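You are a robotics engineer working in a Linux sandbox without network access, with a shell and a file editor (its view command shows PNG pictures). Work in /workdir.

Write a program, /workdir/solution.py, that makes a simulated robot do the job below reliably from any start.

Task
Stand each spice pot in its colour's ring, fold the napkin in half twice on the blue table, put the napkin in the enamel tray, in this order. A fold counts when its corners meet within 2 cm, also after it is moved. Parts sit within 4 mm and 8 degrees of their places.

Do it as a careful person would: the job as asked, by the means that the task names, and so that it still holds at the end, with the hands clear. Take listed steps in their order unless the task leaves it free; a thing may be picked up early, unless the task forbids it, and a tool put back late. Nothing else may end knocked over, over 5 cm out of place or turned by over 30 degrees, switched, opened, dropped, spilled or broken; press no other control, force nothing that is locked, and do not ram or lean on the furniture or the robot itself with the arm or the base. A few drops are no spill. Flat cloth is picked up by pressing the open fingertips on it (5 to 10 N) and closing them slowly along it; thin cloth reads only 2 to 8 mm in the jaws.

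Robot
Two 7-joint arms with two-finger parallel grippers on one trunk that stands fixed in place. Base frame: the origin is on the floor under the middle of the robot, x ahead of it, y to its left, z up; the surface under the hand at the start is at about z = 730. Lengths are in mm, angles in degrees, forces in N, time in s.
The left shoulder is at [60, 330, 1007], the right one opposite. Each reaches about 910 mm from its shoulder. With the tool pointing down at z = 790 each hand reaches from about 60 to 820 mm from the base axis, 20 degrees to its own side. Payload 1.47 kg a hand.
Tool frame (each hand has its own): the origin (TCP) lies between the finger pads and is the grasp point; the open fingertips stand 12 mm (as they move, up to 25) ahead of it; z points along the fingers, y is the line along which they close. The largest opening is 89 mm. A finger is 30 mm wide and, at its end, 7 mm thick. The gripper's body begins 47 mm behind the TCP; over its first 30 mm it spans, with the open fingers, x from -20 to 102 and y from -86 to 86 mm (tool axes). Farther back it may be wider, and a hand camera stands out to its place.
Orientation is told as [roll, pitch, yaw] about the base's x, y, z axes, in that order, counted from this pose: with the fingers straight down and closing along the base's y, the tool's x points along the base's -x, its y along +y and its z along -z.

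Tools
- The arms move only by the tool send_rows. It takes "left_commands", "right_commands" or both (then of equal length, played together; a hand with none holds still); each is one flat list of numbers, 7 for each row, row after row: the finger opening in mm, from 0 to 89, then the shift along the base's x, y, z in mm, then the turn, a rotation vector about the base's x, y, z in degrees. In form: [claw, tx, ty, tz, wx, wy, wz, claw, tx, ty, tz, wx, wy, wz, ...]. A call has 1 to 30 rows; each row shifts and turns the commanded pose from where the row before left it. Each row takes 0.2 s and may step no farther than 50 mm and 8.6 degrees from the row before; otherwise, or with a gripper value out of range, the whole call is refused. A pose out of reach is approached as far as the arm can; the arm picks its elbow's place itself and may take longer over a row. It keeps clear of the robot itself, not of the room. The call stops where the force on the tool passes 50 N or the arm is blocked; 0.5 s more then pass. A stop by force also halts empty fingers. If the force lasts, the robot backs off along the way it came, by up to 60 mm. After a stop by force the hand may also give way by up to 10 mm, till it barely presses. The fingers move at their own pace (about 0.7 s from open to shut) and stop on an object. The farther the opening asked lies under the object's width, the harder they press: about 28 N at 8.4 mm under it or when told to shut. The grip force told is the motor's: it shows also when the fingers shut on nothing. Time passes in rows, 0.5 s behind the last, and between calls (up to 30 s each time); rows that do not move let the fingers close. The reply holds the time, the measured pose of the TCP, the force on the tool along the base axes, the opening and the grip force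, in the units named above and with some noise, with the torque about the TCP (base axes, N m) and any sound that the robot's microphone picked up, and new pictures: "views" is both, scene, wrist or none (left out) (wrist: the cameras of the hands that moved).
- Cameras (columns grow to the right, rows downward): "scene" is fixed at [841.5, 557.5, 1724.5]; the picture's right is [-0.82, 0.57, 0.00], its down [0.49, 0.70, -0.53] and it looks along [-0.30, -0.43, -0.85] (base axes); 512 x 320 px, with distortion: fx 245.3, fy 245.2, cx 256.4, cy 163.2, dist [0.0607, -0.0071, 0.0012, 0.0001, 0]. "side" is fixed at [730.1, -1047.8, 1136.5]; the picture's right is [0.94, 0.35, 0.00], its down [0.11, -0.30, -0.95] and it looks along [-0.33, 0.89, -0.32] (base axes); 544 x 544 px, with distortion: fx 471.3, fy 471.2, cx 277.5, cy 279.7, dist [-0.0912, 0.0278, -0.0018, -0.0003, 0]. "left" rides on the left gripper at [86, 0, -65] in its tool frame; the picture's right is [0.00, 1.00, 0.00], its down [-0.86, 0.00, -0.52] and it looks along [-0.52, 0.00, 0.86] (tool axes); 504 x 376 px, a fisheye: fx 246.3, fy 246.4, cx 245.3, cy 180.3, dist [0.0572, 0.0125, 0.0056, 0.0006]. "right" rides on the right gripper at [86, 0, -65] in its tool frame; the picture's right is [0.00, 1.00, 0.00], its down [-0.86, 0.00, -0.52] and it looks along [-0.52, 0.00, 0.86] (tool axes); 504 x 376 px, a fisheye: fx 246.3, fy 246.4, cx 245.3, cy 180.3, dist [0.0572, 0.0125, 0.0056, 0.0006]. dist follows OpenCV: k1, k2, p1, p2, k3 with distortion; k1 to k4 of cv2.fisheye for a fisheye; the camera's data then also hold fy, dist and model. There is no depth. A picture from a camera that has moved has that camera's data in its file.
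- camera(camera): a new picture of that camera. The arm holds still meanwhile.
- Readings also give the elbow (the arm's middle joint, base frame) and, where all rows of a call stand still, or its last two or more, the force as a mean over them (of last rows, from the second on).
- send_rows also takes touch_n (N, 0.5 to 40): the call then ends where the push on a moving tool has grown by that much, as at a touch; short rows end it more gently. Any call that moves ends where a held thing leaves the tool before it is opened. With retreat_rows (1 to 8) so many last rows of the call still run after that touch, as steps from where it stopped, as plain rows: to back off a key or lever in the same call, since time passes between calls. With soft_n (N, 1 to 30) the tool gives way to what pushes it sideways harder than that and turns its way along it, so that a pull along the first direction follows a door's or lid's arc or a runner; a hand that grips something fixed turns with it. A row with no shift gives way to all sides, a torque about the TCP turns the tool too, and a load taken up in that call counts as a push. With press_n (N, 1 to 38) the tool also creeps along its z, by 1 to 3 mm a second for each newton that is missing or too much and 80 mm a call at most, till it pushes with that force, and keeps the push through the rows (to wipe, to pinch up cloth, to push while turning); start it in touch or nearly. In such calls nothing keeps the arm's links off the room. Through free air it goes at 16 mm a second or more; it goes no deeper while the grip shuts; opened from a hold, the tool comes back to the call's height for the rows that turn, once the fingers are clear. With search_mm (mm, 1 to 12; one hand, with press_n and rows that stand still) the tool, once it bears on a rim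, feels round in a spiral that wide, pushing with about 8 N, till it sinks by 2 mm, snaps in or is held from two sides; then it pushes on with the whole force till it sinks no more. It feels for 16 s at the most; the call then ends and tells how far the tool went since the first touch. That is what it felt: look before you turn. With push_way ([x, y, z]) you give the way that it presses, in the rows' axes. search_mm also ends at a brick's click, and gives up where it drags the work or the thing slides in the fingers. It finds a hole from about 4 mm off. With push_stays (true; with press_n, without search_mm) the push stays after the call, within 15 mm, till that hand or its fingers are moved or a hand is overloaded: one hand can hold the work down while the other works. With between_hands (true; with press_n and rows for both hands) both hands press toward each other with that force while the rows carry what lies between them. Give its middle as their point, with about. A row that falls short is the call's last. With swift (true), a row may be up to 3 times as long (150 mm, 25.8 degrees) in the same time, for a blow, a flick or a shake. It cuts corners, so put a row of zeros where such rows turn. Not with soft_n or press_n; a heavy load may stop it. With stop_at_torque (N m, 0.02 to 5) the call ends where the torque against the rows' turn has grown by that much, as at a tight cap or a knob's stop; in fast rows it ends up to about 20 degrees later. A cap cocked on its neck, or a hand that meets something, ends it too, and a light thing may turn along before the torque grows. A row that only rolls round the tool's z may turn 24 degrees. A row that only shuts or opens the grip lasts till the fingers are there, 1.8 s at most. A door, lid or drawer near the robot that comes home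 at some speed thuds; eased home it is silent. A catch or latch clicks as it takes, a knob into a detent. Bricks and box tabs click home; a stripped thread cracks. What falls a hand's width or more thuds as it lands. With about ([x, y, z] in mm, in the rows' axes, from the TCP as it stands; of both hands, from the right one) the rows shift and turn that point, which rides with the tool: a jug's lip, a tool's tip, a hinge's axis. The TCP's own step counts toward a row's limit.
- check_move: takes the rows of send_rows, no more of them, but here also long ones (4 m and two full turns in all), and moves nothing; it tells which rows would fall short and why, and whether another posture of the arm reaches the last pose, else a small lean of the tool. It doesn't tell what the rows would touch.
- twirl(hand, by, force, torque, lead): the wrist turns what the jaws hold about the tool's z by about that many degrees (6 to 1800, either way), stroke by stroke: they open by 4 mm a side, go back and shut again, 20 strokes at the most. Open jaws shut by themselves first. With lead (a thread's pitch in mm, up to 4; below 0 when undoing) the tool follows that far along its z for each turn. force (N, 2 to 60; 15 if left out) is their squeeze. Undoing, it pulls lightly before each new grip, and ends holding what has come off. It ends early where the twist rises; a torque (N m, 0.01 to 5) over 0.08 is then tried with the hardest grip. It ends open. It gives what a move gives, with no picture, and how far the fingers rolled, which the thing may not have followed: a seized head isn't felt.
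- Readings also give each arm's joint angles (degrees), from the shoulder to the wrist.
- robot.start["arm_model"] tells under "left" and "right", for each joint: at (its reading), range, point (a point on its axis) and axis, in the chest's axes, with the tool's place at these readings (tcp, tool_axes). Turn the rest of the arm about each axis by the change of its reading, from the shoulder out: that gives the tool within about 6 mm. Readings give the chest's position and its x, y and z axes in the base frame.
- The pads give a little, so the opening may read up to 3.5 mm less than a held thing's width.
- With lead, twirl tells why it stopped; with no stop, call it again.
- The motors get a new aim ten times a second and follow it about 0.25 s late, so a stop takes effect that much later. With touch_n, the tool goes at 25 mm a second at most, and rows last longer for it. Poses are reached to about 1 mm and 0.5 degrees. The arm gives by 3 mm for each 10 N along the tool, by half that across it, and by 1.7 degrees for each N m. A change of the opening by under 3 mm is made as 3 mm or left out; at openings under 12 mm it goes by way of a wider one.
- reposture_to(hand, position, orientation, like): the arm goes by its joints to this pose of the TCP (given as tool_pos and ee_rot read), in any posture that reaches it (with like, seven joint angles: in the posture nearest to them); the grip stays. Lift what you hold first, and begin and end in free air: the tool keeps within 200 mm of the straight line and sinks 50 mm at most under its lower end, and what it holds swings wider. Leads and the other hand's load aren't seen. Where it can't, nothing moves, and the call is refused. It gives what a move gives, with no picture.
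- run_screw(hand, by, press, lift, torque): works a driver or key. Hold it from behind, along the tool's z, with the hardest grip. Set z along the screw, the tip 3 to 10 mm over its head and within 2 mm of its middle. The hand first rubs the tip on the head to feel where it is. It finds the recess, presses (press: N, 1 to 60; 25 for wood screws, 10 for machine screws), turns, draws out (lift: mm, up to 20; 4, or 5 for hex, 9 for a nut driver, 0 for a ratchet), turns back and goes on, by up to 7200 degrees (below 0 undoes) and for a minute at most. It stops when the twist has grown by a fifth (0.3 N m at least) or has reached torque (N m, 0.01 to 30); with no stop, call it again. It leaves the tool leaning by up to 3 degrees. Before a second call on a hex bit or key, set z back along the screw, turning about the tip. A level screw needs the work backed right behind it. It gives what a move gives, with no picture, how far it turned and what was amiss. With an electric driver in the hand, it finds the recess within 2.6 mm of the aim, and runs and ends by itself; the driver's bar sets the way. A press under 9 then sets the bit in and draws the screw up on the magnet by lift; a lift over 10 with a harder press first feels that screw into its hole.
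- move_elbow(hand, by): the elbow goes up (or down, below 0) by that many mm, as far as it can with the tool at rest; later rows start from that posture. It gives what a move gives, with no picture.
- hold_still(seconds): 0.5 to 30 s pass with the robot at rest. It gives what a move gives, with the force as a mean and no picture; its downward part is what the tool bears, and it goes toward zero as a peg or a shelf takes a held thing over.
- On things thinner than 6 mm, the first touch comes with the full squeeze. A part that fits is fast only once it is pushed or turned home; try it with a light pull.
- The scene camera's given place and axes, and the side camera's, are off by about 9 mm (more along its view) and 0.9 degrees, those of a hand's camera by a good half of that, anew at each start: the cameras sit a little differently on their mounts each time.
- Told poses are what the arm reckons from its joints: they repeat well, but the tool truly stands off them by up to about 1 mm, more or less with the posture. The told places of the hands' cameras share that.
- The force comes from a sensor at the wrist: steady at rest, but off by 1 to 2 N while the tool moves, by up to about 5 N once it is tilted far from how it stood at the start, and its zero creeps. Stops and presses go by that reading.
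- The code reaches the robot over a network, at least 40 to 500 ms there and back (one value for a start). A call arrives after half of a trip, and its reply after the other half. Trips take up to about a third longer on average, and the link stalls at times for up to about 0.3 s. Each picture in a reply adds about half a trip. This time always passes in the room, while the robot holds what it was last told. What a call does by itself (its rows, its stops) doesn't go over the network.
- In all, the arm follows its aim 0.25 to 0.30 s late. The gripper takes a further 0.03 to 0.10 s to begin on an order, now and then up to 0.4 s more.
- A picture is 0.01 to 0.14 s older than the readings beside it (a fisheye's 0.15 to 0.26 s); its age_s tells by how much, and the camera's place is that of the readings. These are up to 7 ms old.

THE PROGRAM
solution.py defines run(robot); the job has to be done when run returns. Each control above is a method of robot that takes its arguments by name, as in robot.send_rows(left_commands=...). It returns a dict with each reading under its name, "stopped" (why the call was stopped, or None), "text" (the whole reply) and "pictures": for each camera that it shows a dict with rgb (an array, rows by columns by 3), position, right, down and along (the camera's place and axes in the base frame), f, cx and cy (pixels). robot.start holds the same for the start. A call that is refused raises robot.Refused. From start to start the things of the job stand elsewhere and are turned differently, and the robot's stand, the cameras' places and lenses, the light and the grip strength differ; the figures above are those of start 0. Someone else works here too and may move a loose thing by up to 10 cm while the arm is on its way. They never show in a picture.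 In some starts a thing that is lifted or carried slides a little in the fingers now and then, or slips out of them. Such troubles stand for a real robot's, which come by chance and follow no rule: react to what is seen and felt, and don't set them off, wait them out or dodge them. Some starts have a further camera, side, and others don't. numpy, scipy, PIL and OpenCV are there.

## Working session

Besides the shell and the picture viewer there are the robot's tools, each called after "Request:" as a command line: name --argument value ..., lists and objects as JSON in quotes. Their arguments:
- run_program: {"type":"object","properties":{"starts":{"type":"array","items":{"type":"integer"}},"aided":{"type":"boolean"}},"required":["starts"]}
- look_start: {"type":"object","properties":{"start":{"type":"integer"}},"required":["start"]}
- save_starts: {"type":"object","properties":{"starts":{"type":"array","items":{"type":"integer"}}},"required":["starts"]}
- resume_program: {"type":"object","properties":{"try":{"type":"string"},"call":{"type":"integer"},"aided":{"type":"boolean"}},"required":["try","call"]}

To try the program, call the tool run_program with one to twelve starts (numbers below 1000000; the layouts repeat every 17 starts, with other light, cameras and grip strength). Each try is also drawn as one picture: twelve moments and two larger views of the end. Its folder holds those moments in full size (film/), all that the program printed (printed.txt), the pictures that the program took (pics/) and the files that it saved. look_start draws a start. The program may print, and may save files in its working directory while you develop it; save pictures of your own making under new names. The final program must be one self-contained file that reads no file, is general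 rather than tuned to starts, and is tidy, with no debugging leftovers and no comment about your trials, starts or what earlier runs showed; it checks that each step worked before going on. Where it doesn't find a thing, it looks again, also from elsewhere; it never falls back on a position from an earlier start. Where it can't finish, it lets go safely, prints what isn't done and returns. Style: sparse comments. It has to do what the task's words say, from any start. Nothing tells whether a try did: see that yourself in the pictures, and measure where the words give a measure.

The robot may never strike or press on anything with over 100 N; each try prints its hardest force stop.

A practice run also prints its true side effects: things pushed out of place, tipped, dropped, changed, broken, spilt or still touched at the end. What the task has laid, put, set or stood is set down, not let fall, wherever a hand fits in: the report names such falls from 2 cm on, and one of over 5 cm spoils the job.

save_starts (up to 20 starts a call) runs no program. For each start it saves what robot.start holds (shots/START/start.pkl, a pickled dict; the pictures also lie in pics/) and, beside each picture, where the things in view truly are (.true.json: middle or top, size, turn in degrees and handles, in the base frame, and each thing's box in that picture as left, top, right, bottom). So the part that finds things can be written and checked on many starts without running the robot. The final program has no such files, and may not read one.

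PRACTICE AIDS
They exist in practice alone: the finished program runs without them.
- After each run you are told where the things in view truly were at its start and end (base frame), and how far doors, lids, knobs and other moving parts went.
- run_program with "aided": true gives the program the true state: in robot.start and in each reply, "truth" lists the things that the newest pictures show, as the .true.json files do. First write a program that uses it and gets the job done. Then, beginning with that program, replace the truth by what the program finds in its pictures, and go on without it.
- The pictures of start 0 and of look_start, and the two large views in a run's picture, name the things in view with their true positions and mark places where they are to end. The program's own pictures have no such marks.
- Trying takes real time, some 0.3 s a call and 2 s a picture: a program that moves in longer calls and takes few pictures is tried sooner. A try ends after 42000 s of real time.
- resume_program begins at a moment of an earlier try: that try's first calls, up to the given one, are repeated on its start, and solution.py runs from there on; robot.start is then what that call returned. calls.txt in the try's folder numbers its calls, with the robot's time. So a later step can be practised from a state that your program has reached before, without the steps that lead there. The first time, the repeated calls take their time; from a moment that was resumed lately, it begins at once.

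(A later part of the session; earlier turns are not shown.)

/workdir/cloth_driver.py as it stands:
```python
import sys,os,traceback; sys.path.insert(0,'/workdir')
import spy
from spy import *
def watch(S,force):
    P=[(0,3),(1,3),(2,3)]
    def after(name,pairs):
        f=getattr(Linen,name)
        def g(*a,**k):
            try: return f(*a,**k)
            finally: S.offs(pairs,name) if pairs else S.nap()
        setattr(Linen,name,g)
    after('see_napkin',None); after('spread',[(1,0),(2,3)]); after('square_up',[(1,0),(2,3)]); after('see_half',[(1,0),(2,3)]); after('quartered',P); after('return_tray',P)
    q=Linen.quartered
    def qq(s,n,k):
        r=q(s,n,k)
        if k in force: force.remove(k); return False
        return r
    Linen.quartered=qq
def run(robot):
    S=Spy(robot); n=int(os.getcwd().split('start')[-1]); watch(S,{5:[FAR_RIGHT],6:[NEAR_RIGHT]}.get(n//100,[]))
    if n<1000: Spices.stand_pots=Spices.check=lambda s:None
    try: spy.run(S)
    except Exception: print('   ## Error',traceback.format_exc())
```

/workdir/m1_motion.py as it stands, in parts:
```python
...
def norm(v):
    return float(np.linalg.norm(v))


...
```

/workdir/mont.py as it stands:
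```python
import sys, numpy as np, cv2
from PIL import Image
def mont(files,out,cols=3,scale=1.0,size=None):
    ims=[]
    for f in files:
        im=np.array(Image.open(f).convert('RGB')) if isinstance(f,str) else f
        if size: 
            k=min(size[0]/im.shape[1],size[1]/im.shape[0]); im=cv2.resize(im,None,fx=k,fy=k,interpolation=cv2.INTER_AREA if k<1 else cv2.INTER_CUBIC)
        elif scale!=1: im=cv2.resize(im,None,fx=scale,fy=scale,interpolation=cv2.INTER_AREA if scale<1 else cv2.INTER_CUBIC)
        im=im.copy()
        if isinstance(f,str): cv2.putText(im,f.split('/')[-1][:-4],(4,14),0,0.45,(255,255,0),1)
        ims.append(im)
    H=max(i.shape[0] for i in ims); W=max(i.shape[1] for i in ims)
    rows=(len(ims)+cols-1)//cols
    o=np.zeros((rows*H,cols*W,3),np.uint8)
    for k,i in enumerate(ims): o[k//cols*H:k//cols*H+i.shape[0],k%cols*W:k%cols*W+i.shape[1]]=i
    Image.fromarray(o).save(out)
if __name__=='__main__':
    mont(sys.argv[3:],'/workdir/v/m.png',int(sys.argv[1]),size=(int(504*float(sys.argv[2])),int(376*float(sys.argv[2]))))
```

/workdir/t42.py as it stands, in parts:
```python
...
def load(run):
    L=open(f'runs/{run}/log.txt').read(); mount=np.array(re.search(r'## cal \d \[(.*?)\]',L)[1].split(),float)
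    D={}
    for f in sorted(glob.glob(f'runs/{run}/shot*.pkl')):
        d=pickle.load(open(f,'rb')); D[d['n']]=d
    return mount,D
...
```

```bash
cd /workdir; python3 - <<'E'
import re
L=[l.split() for l in open('runs/172_start2049/calls.txt') if l[0].isdigit()]
s=''.join({'camera':'C','reposture_to':'R','send_rows':'.'}.get(l[-1],'?') for l in L)
for i in range(0,len(s),100): print(i,s[i:i+100])
E
ls runs/172_start2049/pics/*right.png | xargs -n1 basename | tr '\n' ' '; sed -n 1,110p m3_pots.py
```

```text
0 RRCRCR.C.R.C.R.C.RCRCRRCRCRCRCRRCRCRCRCRCRCR.C.R.C..C...C......RCRCRCRCRCRCRCRCRCRCR.C.R.C.R.C..C...
100 C.....CR.C..C...C.....CR.C..C...C.....CR.C..C...C.....CR.C..C...C.....CR.C..C...C.....CR.C..C...C...
200 ..CR.C..C...C.....CRCRRCRCRCR....RCRCRC........RCRR..............R...RCRC........RCRCRR.............
300 .R...RCRR......R...RCRR.............R...RCRR..........C..C.C......R...RCRC........RCRCR...........RC
400 RCRC........RCRRCRCRCR
000_right.png 004_right.png 007_right.png 010_right.png 015_right.png 020_right.png 023_right.png 026_right.png 041_right.png 043_right.png 045_right.png 048_right.png 051_right.png 053_right.png 057_right.png 062_right.png 066_right.png 071_right.png 096_right.png 098_right.png 100_right.png 103_right.png 105_right.png 107_right.png 110_right.png 112_right.png 114_right.png 117_right.png 120_right.png 125_right.png 129_right.png 133_right.png 137_right.png 144_right.png 148_right.png 151_right.png 156_right.png 163_right.png 166_right.png 170_right.png 174_right.png 181_right.png 184_right.png 188_right.png 192_right.png 199_right.png 202_right.png 205_right.png 210_right.png 217_right.png 220_right.png 223_right.png 228_right.png 234_right.png 237_right.png 241_right.png 245_right.png 252_right.png 255_right.png 258_right.png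 263_right.png 269_right.png 271_right.png 481_right.png 483_right.png 485_right.png POT_RADIUS, POT_HEIGHT = 15, 56
STAND, RING, RING_TOP, SEAT = 77, 18.5, TABLE + 26, TABLE + 11


def pot_outline(view, centre, axis):
    """Points on a pot's outline in the picture, and their outward normals."""
    first = unit(np.cross(axis, [1, 2, 3]))
    rim = centre + POT_RADIUS * circle(36) @ [first, np.cross(axis, first)]
    ends = view.pixels(np.vstack([rim + axis * POT_HEIGHT / 2, rim - axis * POT_HEIGHT / 2]))
    hull = cv2.convexHull(np.float32(ends))[:, 0]
    hull = np.vstack([hull, hull[:1]])
    run = np.r_[0, np.cumsum(np.linalg.norm(np.diff(hull, axis=0), axis=1))]
    points = np.stack([np.interp(np.linspace(0, run[-1], 48, endpoint=False), run, hull[:, k]) for k in (0, 1)], 1)
    normals = (np.roll(points, -1, 0) - np.roll(points, 1, 0))[:, ::-1] * [1, -1]
    return points, normals / np.linalg.norm(normals, axis=1, keepdims=True)


def outline_fit(view, colour, centres, axis):
    """How well a pot of this colour and axis fits at each of these middles."""
    middle = centres.mean(0)
    points, normals = pot_outline(view, middle, axis)
    points = points + (view.pixels(centres) - view.pixels(middle))[:, None]
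    margin = max(2.2, 2.5 * view.focal[0] / norm(middle - view.place))
    inner, outer, own = points - margin * normals, points + margin * normals, view.paint(colour)
    contrast = np.minimum(np.linalg.norm(sample(view.tint, inner) - sample(view.tint, outer), axis=-1) / 0.2, 1)
    return (contrast * (0.25 + 0.75 * sample(own, inner)) * (1 - sample(own, outer)) * sample(view.clear, inner)).mean(1)


def match_pot(view, colour, centre, axis, reach):
    """The best fit within `reach` of `centre`, at its height, and where that is."""
    centres = centre + np.insert(grid(reach, reach / 10).reshape(-1, 2), 2, 0, 1)
    scores = outline_fit(view, colour, centres, axis)
    return scores.max(), np.average(centres, 0, np.exp(100 * (scores - scores.max())))


def capped(view, colour, ring):
    """Whether a cap of this colour shows where it would top a pot that stands in this ring."""
    tints = view.read(view.tint, ring + grid(18, 1), SEAT + POT_HEIGHT)
    own = np.float32(nearest_tint(tints, [1, 1, 0.5]) == NAMES.index(colour))
    return cv2.filter2D(own, -1, spot_filter(0, 12, 1))[14:-14, 14:-14].max() > 0.75


def settle_pot(view, centre, axis):
    for _ in range(2):
        centre = at(view.ground(view.pixels(centre) + view.snap(*pot_outline(view, centre, axis)), centre[2]), centre[2])
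    return centre


def pot_spots(view, colour, z):
    """Middles of the pot-sized patches of this colour."""
    places = view.place[:2] + grid(1.3 * (view.place[2] - z), 2)
    patch = view.read(view.paint(colour), places, z)
    depth = 2 * ndi.distance_transform_edt(cv2.GaussianBlur(patch, (0, 0), 1) > 0.5)
    labels, count = ndi.label(depth > 4)
    peaks = ndi.maximum_position(depth, labels, range(1, count + 1))
    return [places[p] for p in sorted(peaks, key=lambda p: -depth[p]) if 6 < depth[p] < 22][:8]


def rings_at(pose):
    """The rings' middles for the stand's x, y and turn."""
    return pose[:2] + np.vstack([[0, 0], 54 * way(pose[2] + np.arange(7) * 360 / 7).T])


def best_pose(maps, places, turns):
    """The stand's pose at which the rings' maps sum highest, and their mean there."""
    best, step, size = (-1, None), places[1, 0, 0] - places[0, 0, 0], len(places)
    maps = [np.pad(m, 40) for m in maps]
    for angle in turns:
        starts = 40 + np.int32(np.round(rings_at(np.array([0, 0, angle])) / step))
        total = sum(m[i:i + size, j:j + size] for m, (i, j) in zip(maps, starts)) / len(maps)
        if total.max() > best[0]:
            best = total.max(), np.r_[places.reshape(-1, 2)[total.argmax()], angle]
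    return best


def ring_points(view, middles):
    """Points on the crests of the rings near these middles, and how clear each is."""
    spokes, steps = circle(32), np.arange(-3.5, 3.6, 0.25)
    lines = middles[:, None, None] + spokes[:, None] * (RING + steps[:, None])
    light = view.read(cv2.GaussianBlur(view.image.max(-1), (0, 0), 0.6), lines, RING_TOP)
    height = light.max(-1) - np.maximum(light[..., 0], light[..., -1])
    crest = np.maximum(light - (light.max(-1) - 0.5 * height - 1e-3)[..., None], 0)
    points = middles[:, None] + spokes * (RING + crest @ steps / crest.sum(-1))[..., None]
    return points, np.minimum(height / 25, 1) * view.sees(points, RING_TOP)


def settle_stand(view, pose, weights=np.ones(8)):
    for _ in range(3):
        points, clear = ring_points(view, rings_at(pose))
        misses = lambda p: np.r_[((np.linalg.norm(points - rings_at(p)[:, None], axis=-1) - RING) * clear * weights[:, None]).ravel(),
                                 0.1 * (p - pose)]
        pose = least_squares(misses, pose, loss="cauchy", f_scale=0.4).x
    return pose


def empty_stand(view):
    """The empty stand's pose, its white ring the first of the outer ones, and its rings' colours; or None."""
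    places = view.place[:2] + grid(1.7 * (view.place[2] - RING_TOP), 2)
    light = view.read(np.log(view.image.max(-1) + 8), places, RING_TOP)
    crest = spot_filter(RING, 2, 2)
    ridge = cv2.filter2D(light, -1, crest) - np.maximum(*[cv2.filter2D(light, -1, spot_filter(r, 2, 2)) for r in (12, 24.5)])
    score, pose = best_pose([np.clip(ridge, 0, 0.15) * view.sees(places, RING_TOP)] * 8, places, np.arange(0, 51, 3))
    if score < 0.06 or not view.sees(pose[:2] + 76 * circle(12), RING_TOP).all():
        return None
    pose = settle_stand(view, pose)
    tints = np.median(view.read(view.tint, rings_at(pose)[:, None] + RING * circle(24), RING_TOP), 1)
    _, order = linear_sum_assignment(((tints[:, None] - list(COLOURS.values())) ** 2).sum(-1))
    colours = [NAMES[k] for k in order]
    first = max(colours.index("white"), 1)
    return pose + [0, 0, (first - 1) * 360 / 7], colours[:1] + colours[first:] + colours[1:first]
```

```bash
cd /workdir; sed -n 110,140p m3_pots.py; P=runs/172_start2049/pics; python3 mont.py 4 0.7 $P/066_right.png $P/071_right.png $P/096_right.png $P/098_right.png $P/100_right.png $P/107_right.png $P/112_right.png $P/114_right.png $P/117_right.png $P/120_right.png $P/137_right.png $P/144_right.png; sed -n 56,66p runs/172_start2049/calls.txt
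```

```text
    return pose + [0, 0, (first - 1) * 360 / 7], colours[:1] + colours[first:] + colours[1:first]


def calibrate(views, poses, fixed=None):
    """A camera's mount, the stand's pose and the worst view's misfit, from views of the empty stand."""
    values = np.r_[np.zeros(6), poses[0] if fixed is None else fixed]
    for _ in range(2):
        crests = [ring_points(view, rings_at(pose)) for view, pose in zip(views, poses)]
        pixels = [v.pixels(np.insert(points, 2, RING_TOP, -1)) for v, (points, _) in zip(views, crests)]

        def misses(values):
            middles, out = rings_at(values[6:] if fixed is None else fixed)[:, None], []
            for view, pixel, (_, clear) in zip(views, pixels, crests):
                view.aim(values[:6])
                out.append((np.linalg.norm(view.ground(pixel, RING_TOP) - middles, axis=-1) - RING) * clear)
            return np.r_[np.arcsinh(np.ravel(out)), values[:3] * 0.5, values[3:6] * 6]

        values = least_squares(misses, values).x
        poses = [values[6:]] * len(views)
        errors = misses(values)[:-6].reshape(len(views), -1)
    return values[:6], values[6:], np.sqrt((errors ** 2).mean(1)).max()


def find_stand(view, colours, filled):
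    """The stand's pose by the colours of its rings and of the pots in them, or None."""
    places = view.place[:2] + grid(1.5 * (view.place[2] - RING_TOP), 2)
    maps = [cv2.filter2D(view.read(view.paint(c), places, z), -1, spot_filter(*shape, 2)) for c in colours
            for z, shape in [(SEAT + POT_HEIGHT, (0, 12)) if c in filled else (RING_TOP, (RING, 2))]]
    score, pose = best_pose(maps, places, range(0, 360, 3))
    return pose if score > 0.45 else None

56 91.4 s send_rows
57 91.5 s camera
58 93.3 s send_rows
59 99.5 s send_rows
60 105.2 s send_rows
61 106.4 s send_rows
62 107.7 s send_rows
63 109.1 s send_rows
64 112.3 s reposture_to
65 112.4 s camera
66 113.6 s reposture_to
```

View /workdir/v/m.png

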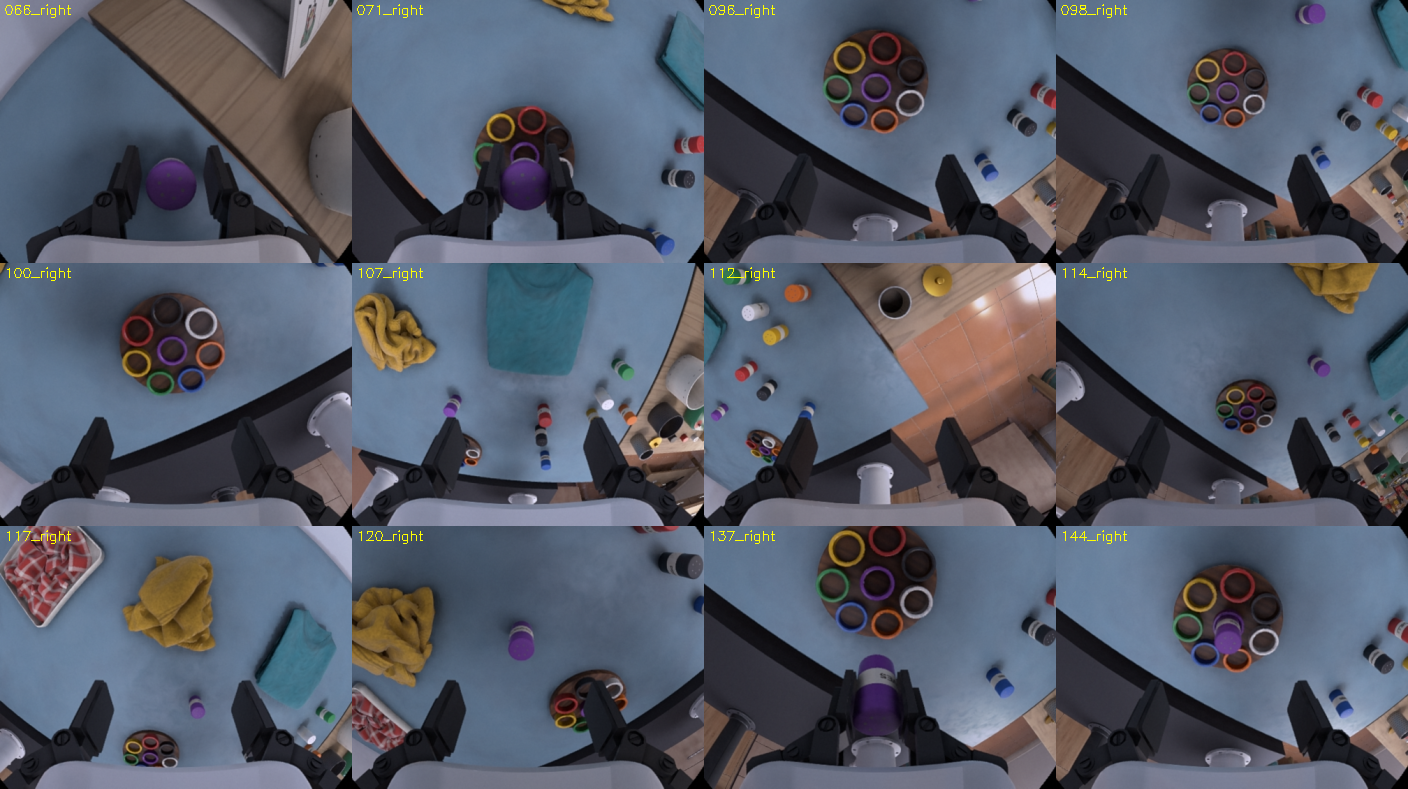

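```bash
cd /workdir; cat > t72.py <<'E'
import pickle,numpy as np
R=pickle.load(open('reg.pkl','rb')); F={n:np.array([f[n] for _,f,_ in R]) for n in R[0][1]}; Q=np.array([q for *_,q in R])
F['slope']=(F['e100']-F['e45'])/55; F['sl2']=(F['e70']-F['e20'])/50; F['sl3']=(F['e70']-F['e45'])/25
def fit(cols,y):
    A=np.c_[np.ones(len(y)),np.array([F[c] for c in cols]).reshape(len(cols),len(y)).T]; P=np.linalg.pinv(A); H=A@P; r=(y-H@y)/(1-np.diag(H))
    b=P@y; se=np.sqrt(np.diag(P@P.T)*((y-H@y)**2).sum()/(len(y)-A.shape[1]))
    return r,b,b/se
x,y=Q[:,:2,0].mean(1),Q[:,:2,1].mean(1)
for cx,cy in ((['tipx'],[]),(['tipx','cx'],[]),(['tipx','cx','e20'],[]),(['tipx','cx','e45','sl3'],[]),(['tipx','cx','sk'],[]),(['tipx','cx'],['e20']),(['tipx','cx'],['e20','cy']),(['tipx','cx','e20'],['e20','cy','sy'])):
    rx,bx,tx=fit(cx,x); ry,by,ty=fit(cy,y); q=Q.copy(); q[:,:2,0]+=(rx-x)[:,None]; q[:,:2,1]+=(ry-y)[:,None]
    d=np.linalg.norm(q[:,:,None]-q[:,None],axis=-1).max((1,2))
    print(cx,bx.round(2),tx.round(1),cy,by.round(2),ty.round(1),'\n   sd',rx.std().round(2),ry.std().round(2),'mean %.1f'%d.mean(),np.sort(d)[::-1][:9].round())
for i in np.argsort(x): print(R[i][0],Q[i,:2].round().astype(int).tolist(),*[f'{n} {F[n][i]:.0f}' for n in ('n','tipx','tipy','cx','cy','e20','e70','sa','sk')])
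E
python3 t72.py; cat runs/170_start2042/printed.txt; python3 - <<'E'
L=[l.split() for l in open('/workdir/runs/170_start2042/calls.txt') if l[0].isdigit()]
s=''.join({'camera':'C','reposture_to':'R','send_rows':'.'}.get(l[-1],'?') for l in L)
for i in range(0,len(s),100): print(i,s[i:i+100])
E
cat res_driver.py spy.py
```

```text
['tipx'] [12.3  -0.91] [ 2.6 -2.7] [] [0.47] [0.7] 
   sd 6.98 4.42 mean 14.5 [26. 24. 24. 23. 21. 20. 19. 18. 18.]
['tipx', 'cx'] [14.74 -1.2  -0.53] [ 3.2 -3.6 -2.5] [] [0.47] [0.7] 
   sd 6.72 4.42 mean 14.4 [24. 22. 22. 22. 21. 19. 19. 19. 19.]
['tipx', 'cx', 'e20'] [15.95 -1.08 -0.47  0.17] [ 3.2 -2.8 -2.   0.6] [] [0.47] [0.7] 
   sd 7.01 4.42 mean 14.5 [25. 23. 22. 21. 21. 19. 19. 19. 18.]
['tipx', 'cx', 'e45', 'sl3'] [ 18.46  -0.88  -0.42   0.53 -57.51] [ 3.8 -2.5 -1.9  1.9 -2.5] [] [0.47] [0.7] 
   sd 6.62 4.42 mean 14.3 [25. 23. 21. 21. 19. 19. 19. 19. 18.]
['tipx', 'cx', 'sk'] [23.87 -1.31 -0.7   0.9 ] [ 3.9 -4.  -3.2  2.1] [] [0.47] [0.7] 
   sd 6.41 4.42 mean 14.0 [24. 22. 22. 21. 20. 19. 19. 18. 17.]
['tipx', 'cx'] [14.74 -1.2  -0.53] [ 3.2 -3.6 -2.5] ['e20'] [9.36 0.57] [4.1 4. ] 
   sd 6.72 3.91 mean 14.2 [21. 20. 20. 20. 19. 19. 18. 18. 18.]
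['tipx', 'cx'] [14.74 -1.2  -0.53] [ 3.2 -3.6 -2.5] ['e20', 'cy'] [13.43  0.7  -0.15] [ 5.1  4.9 -2.7] 
   sd 6.72 3.67 mean 14.1 [21. 21. 19. 19. 18. 18. 18. 18. 18.]
['tipx', 'cx', 'e20'] [15.95 -1.08 -0.47  0.17] [ 3.2 -2.8 -2.   0.6] ['e20', 'cy', 'sy'] [14.14  0.7  -0.14  0.16] [ 5.1  4.9 -2.6  0.8] 
   sd 7.01 3.73 mean 14.2 [25. 20. 19. 19. 19. 18. 18. 18. 18.]
170_start2036 [[-15, -5], [-23, -8]] n 2 tipx 18 tipy 34 cx -2 cy 24 e20 -21 e70 -16 sa 2 sk -8
170_start2039 [[-10, 15], [-21, 2]] n 5 tipx 14 tipy 44 cx 12 cy -16 e20 -13 e70 -10 sa -10 sk -9
172_start2058 [[-14, -4], [-18, -9]] n 3 tipx 13 tipy 49 cx 4 cy 12 e20 -25 e70 -25 sa -14 sk -7
171_start786 [[-11, -3], [-16, -9]] n 3 tipx 14 tipy 49 cx -4 cy 8 e20 -19 e70 -23 sa -16 sk -10
170_start2038 [[-9, 1], [-16, -7]] n 3 tipx 19 tipy 42 cx -5 cy 26 e20 -14 e70 -10 sa -6 sk -8
170_start2041 [[-9, 12], [-14, -2]] n 3 tipx 16 tipy 50 cx -5 cy 19 e20 -14 e70 -9 sa -16 sk -12
170_start2046 [[-6, 6], [-8, 2]] n 3 tipx 16 tipy 43 cx -7 cy 23 e20 -16 e70 -10 sa 2 sk -14
170_start2043 [[-2, -3], [-13, -6]] n 4 tipx 16 tipy 40 cx -2 cy 8 e20 -20 e70 -21 sa -12 sk -10
171_start784 [[-4, 6], [-10, 7]] n 3 tipx 14 tipy 47 cx -6 cy 8 e20 -17 e70 -21 sa -8 sk -11
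171_start788 [[-4, 15], [-10, 0]] n 3 tipx 13 tipy 63 cx -5 cy 8 e20 -12 e70 -13 sa -14 sk -9
171_start790 [[0, 6], [-10, -6]] n 4 tipx 13 tipy 50 cx -11 cy 10 e20 -19 e70 -19 sa -12 sk -12
172_start2053 [[0, 12], [-9, 4]] n 4 tipx 11 tipy 50 cx -3 cy 24 e20 -11 e70 -10 sa -16 sk -12
169_start2032 [[0, -9], [-6, -8]] n 2 tipx 15 tipy 45 cx -6 cy 13 e20 -12 e70 -8 sa -6 sk -6
169_start2025 [[0, 0], [-5, -4]] n 3 tipx 9 tipy 60 cx 14 cy 3 e20 -24 e70 -28 sa -12 sk -4
171_start785 [[2, 2], [-7, -5]] n 2 tipx 15 tipy 46 cx -4 cy 10 e20 -16 e70 -17 sa -10 sk -11
170_start2044 [[3, 0], [-7, -5]] n 3 tipx 17 tipy 55 cx -1 cy 11 e20 -19 e70 -20 sa -12 sk -4
171_start787 [[0, -3], [-4, 2]] n 3 tipx 19 tipy 42 cx -10 cy 19 e20 -20 e70 -17 sa -2 sk -9
172_start2057 [[1, 1], [-5, 3]] n 3 tipx 13 tipy 44 cx -4 cy 20 e20 -14 e70 -12 sa -2 sk -9
171_start791 [[2, 3], [-5, 1]] n 4 tipx 11 tipy 43 cx -2 cy 22 e20 -7 e70 -1 sa 4 sk -11
171_start782 [[4, -1], [-4, -5]] n 2 tipx 12 tipy 36 cx -1 cy 22 e20 -15 e70 -14 sa -2 sk -13
171_start783 [[3, 1], [-2, -5]] n 3 tipx 13 tipy 60 cx -1 cy 6 e20 -17 e70 -18 sa -6 sk -12
172_start2054 [[7, 12], [-6, -1]] n 4 tipx 15 tipy 42 cx -11 cy 17 e20 -13 e70 -12 sa -2 sk -11
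172_start2049 [[3, 1], [-1, -4]] n 3 tipx 13 tipy 46 cx -1 cy 7 e20 -17 e70 -20 sa -16 sk -10
170_start2040 [[4, 0], [-2, 2]] n 3 tipx 18 tipy 45 cx 3 cy 24 e20 -15 e70 -16 sa 2 sk -7
169_start2027 [[5, -2], [-1, -7]] n 2 tipx 14 tipy 48 cx -3 cy 11 e20 -17 e70 -16 sa -16 sk -9
170_start2045 [[8, 6], [-4, -5]] n 3 tipx 16 tipy 41 cx -2 cy 6 e20 -19 e70 -21 sa -12 sk -9
171_start780 [[5, 7], [-1, -1]] n 3 tipx 14 tipy 35 cx -5 cy 16 e20 -15 e70 -14 sa 2 sk -8
169_start2031 [[3, -9], [1, -4]] n 2 tipx 16 tipy 49 cx -5 cy 10 e20 -22 e70 -23 sa -6 sk -9
172_start2055 [[6, 5], [-1, 3]] n 5 tipx 14 tipy 49 cx 2 cy -11 e20 -20 e70 -22 sa -16 sk -9
172_start2048 [[8, 0], [-3, -2]] n 2 tipx 18 tipy 44 cx -6 cy 12 e20 -17 e70 -17 sa -10 sk -7
170_start2047 [[8, 4], [-2, -6]] n 2 tipx 19 tipy 46 cx -5 cy 13 e20 -20 e70 -19 sa -12 sk -10
169_start2028 [[7, -2], [-2, -6]] n 2 tipx 16 tipy 38 cx -5 cy 21 e20 -17 e70 -14 sa 2 sk -6
172_start2050 [[11, 8], [-4, -1]] n 2 tipx 15 tipy 47 cx -5 cy 11 e20 -16 e70 -14 sa -10 sk -9
172_start2052 [[7, 1], [0, -4]] n 3 tipx 10 tipy 60 cx -0 cy 4 e20 -17 e70 -23 sa -16 sk -7
172_start2059 [[8, -4], [0, -5]] n 3 tipx 14 tipy 36 cx -7 cy 25 e20 -11 e70 -9 sa 2 sk -9
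171_start781 [[9, 4], [-1, -4]] n 3 tipx 12 tipy 59 cx -1 cy 6 e20 -17 e70 -22 sa -16 sk -10
169_start2024 [[6, 3], [3, -1]] n 5 tipx 12 tipy 38 cx -1 cy 37 e20 -13 e70 -8 sa 6 sk -4
170_start2042 [[7, 6], [3, 0]] n 3 tipx 12 tipy 49 cx -2 cy 1 e20 -14 e70 -18 sa -12 sk -9
169_start2034 [[7, 8], [3, 0]] n 3 tipx 15 tipy 40 cx -6 cy 28 e20 -12 e70 -9 sa 6 sk -11
170_start2037 [[10, 6], [3, -1]] n 3 tipx 19 tipy 37 cx -12 cy 32 e20 -15 e70 -11 sa 6 sk -9
172_start2051 [[11, 2], [3, -3]] n 5 tipx 7 tipy 36 cx -6 cy 30 e20 -8 e70 -2 sa 6 sk -11
171_start789 [[12, 3], [3, 0]] n 3 tipx 16 tipy 35 cx -7 cy 20 e20 -14 e70 -12 sa 4 sk -8
172_start2056 [[12, 3], [3, -3]] n 3 tipx 12 tipy 36 cx -5 cy 22 e20 -14 e70 -11 sa 2 sk -11
169_start2035 [[13, 9], [8, 1]] n 2 tipx 11 tipy 49 cx -1 cy 9 e20 -15 e70 -16 sa -6 sk -9
169_start2030 [[15, 7], [6, -2]] n 2 tipx 7 tipy 50 cx 1 cy 8 e20 -14 e70 -16 sa -6 sk -4
169_start2029 [[16, 18], [5, 4]] n 3 tipx 7 tipy 62 cx -2 cy 9 e20 -7 e70 -4 sa -12 sk -10
169_start2033 [[16, 10], [7, -4]] n 2 tipx 10 tipy 45 cx -2 cy 13 e20 -11 e70 -12 sa -10 sk -11
Stopped at 100 s: stopped in row 7 (right hand): the held thing left the tool; the commanded pose is now the measured one
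Trouble: a pot was lost on its way
Trouble: the blue pot does not stand there
Trouble: the fingers did not get round the blue pot
Trouble: the fingers did not get round the blue pot
Stopped at 436 s: stopped in row 5 (right hand): the held thing left the tool; the commanded pose is now the measured one
Trouble: a pot was lost on its way
Trouble: the fingers did not get round the blue pot
Trouble: the fingers did not get round the blue pot
Trouble: the fingers did not get round the blue pot
Trouble: the fingers could not be set on the napkin
Trouble: the fingers could not be set on the napkin
Stopped at 975 s: stopped in row 3 (left hand): the held thing left the tool; the commanded pose is now the measured one
Not done: pots not in their rings: blue
0 RRCRCR.C.R.C.R.C.RCRCRRCRCRCRCRRCRCRCRCRCRCR.C..C...C.....CR.C..C.....RCRCRCRCRCRCRCRCRCRCR.C.R.C.R.
100 .....R...........R.C.R.C.R...........R.C.R.C.R.C.R.C.R........R.C.R.C.R.C..C...C.....CR.C...R.C.R.C.
200 R........R.C.R.C.R........R.C..C...R.C.R.C..C...C.....CR.C..C...C.....CR.C..C...C.....CR.C..C.....RC
300 RCRCRCRCRCRCRCRCRCR.C.R.C.R...........R.C.R.C.R.C.R.C.R........R.C.R.C.R.C..C...C.....CR.C..C...C...
400 ...CR.C.R.C.R........R.C.R.C.R........R.C.R.C.R........RCRRCRCRCRCRCRC........RCRR..............R...
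500 RCRC........RCRCRR......R..RCRR......R..RCRR..............R...RCRR......R...RCRR.............R...RCR
600 R.....C..C.C..........RCRC........RCRCR...........RCRCRC........RCR
import sys,os,re,pickle,traceback; sys.path.insert(0,'/workdir')
import spy
from spy import *
from cloth_driver import watch
def nums(s): return np.array(re.findall(r'-?\d+\.?\d*(?:e-?\d+)?',s),float)
def history(run,call):
    out=[]
    for l in open(f'/workdir/runs/{run}/log.txt'):
        m=re.match(r'(\d+) ',l)
        if m and int(m[1])>call: break
        out.append(l.replace('np.float64','').replace('np.float32',''))
    return lambda tag:[l.split(tag)[1] for l in out if tag in l]
def run(robot):
    S=Spy(robot); watch(S,[]); g=Rig(S); e=Eyes(g)
    v=variant([v for v in eval(open('/workdir/vs.txt').read()) if v['run'][3:] in os.getcwd()]); H=history(v['run'],v['call'])
    cal=H('## cal '); e.mount['right'],e.mount['left']=nums(cal[-2])[1:7],nums(cal[-1])[1:7]
    stand=nums(H('## stand ')[-1])[:3] if H('## stand ') else nums(cal[-2])[7:10]
    for k,x in v.items():
        if k.isupper(): setattr(spy,k,x)
    try:
        if 'filled' in v:
            sp=Spices(g,e); sp.stand=stand; sp.filled=set(v['filled']); sp.spots={c:np.array(s,float) for c,s in v.get('spots',{}).items()}
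            for f in sorted(glob.glob(f"/workdir/runs/{v['run']}/shot*.pkl"))[:19]:
                d=pickle.load(open(f,'rb'))
                if 'right' not in d['pics'] or d['n']>44: continue
                w=View(d['pics']['right'],e.mount['right'],88)
                if d['n']>31: e.chart(w)
                elif sp.colours is None and (fo:=empty_stand(w)): sp.colours=fo[1]
            sp.fill(); sp.check(); print('   ## all in'); return
        L=Linen(g,e,stand); p=nums(H('## plan ')[-1]); L.edge,L.left,L.centre=p[0],p[1],p[2:]
        t=nums(H('## tray [')[-1]); L.tray=Tray(t[:2],t[2]); L.hems=10+5*SIGNS*np.sign(nums(H('## hems ')[-1])); L.done=1; L.side=1
        C=nums(H('## napkin ')[-1])[-8:].reshape(4,2)
        class N: corners=lambda s:C
        L.see_half=lambda:N(); L.cloth.hover=lambda *a:None
        ec=L.edge_caught
        def caught(i): r=ec(i); S.nap(); return r
        L.edge_caught=caught
        sc=L.cloth.scoop
        L.cloth.scoop=lambda ends,i,c:sc(ends+np.outer([v.get('inside',0),v.get('inside',0)*0.4],i),i,c)
        if v.get('blind'): L.see_lag=lambda i:np.array([0,-3])
        if v.get('blind'): L.edge_caught=lambda i:caught(i) or True
        try: L.fold_again(); v['comb']=[]
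        except Trouble as t: print('Trouble',t)
        for depths in v.get('comb',[]):
            nap=L.see_napkin(np.array(S.T['napkin']['centre'][:2]),260); L.quartered(nap,2); C=nap.corners(); iw=L.inward(C,2)
            L.cloth.comb(C[2]+8*iw[0],heading(-iw[1])+20,depths,v.get('force',4))
        if v.get('comb'): L.quartered(L.see_napkin(np.array(S.T['napkin']['centre'][:2]),260),2)
        if v.get('tray'): L.put_in(); L.check()
    except Exception: print('   ## Error',traceback.format_exc())
import sys,time,glob,json,numpy as np
src=''.join(open(f).read()+'\n\n' for f in sorted(glob.glob('/workdir/m[0-9]_*.py')))
exec(compile(src,'lib','exec'))
np.set_printoptions(precision=1,suppress=True,linewidth=200)
class Spy:
    def __init__(s,robot,path='log.txt'):
        s.r=robot; s.start=robot.start; s.Refused=robot.Refused; s.T={}; s.take(robot.start); sys.stdout=open(path,'w',buffering=1); s.n=0; s.t0=time.time(); s.k=0; s.watch=False; s.joints=False
    def take(s,r):
        for t in r.get('truth',[]): s.T[t['name']]=t
    def __getattr__(s,name):
        f=getattr(s.r,name)
        def call(**kw):
            t=time.time(); s.n+=1
            if s.watch and name=='send_rows': kw['views']='scene'
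            try: r=f(**kw)
            except s.Refused as e: print(s.n,name,'REFUSED',str(e)[:200]); raise
            s.take(r)
            if r.get('pictures') and s.T and kw.get('views')!='scene':
                s.k+=1; import pickle; pickle.dump({'pics':r['pictures'],'truth':dict(s.T),'n':s.n},open(f'shot{s.k:03d}.pkl','wb'))
            if 'left_tool_pos' in r:
                hs=[h for h in('left','right') if h+'_commands' in kw or kw.get('hand')==h]
                o=' '.join(f'{k}={v}' for k,v in kw.items() if k in('press_n','touch_n','search_mm'))
                print(s.n,name[:4],o,f"{time.time()-t:.0f}s t{r['t']:.0f}",(r['stopped'] or '')[:60],*[f"|{h[0]} {np.round(r[h+'_tool_pos']).astype(int)} y{r[h+'_ee_rot'][2]:.0f} F{np.round(r[h+'_contact_force']).astype(int)} gap{r[h+'_finger_gap']} g{r[h+'_gripper_force']:.0f}"+(f" T{np.round(np.array(r[h+'_wrist_torque'])*1000).astype(int)}" if name=='send_rows' else '')+(f" q{np.round(r[h+'_joint angles']).astype(int)} e{r[h+'_elbow'][1]:.0f}" if name!='send_rows' or s.joints else '') for h in hs])
                for l in r['text'].split('\n'):
                    if not l.startswith(('stopped in','t:','left_','right_','chest','left joints','right joints')): print('     >',l[:200])
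                if s.watch and name=='send_rows': print('      W',np.array(s.T['napkin']['own_corners']).astype(int).tolist())
            else: print(s.n,name,kw)
            return r
        return call
    def nap(s,tag=''):
        t=s.T['napkin']; C=np.array(t['own_corners']); D=np.linalg.norm(C[:,None]-C,axis=2)
        print('   NAP',tag,f'#{s.n}',C.astype(int).tolist(),t['lies_open'],t['top_z'],'d',[int(D[a,b]) for a,b in((0,1),(1,2),(2,3),(3,0),(0,2),(1,3))]); return C
    def offs(s,pairs,tag=''):
        C=np.array(s.T['napkin']['own_corners']); print('   ## offs',tag,f'#{s.n}',[(C[a]-C[b]).round().astype(int).tolist() for a,b in pairs],'max',round(np.linalg.norm(C[:,None]-C,axis=2).max()))
def variant(vs):
    k=int(open('/workdir/q.txt').read()); open('/workdir/q.txt','w').write(str(k+1)); v=vs[k%len(vs)]; print('   ## variant',v); return v
def shot(g,c,z=1060):
    g.rest('right'); g.rise(['left']); g.grip(['left'],88); a=0 if c[0]<480 else 130
    if not g.swing('left',at(np.array(c)+way(a)*150,z),facing(a)): print('   ## look failed')
    return g.robot.camera(camera='left')['pictures']['left']
def ttray(S):
    t=S.T['linen tray']; return Tray(t['top'][:2],t['yaw']-360*(t['yaw']>90))
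```

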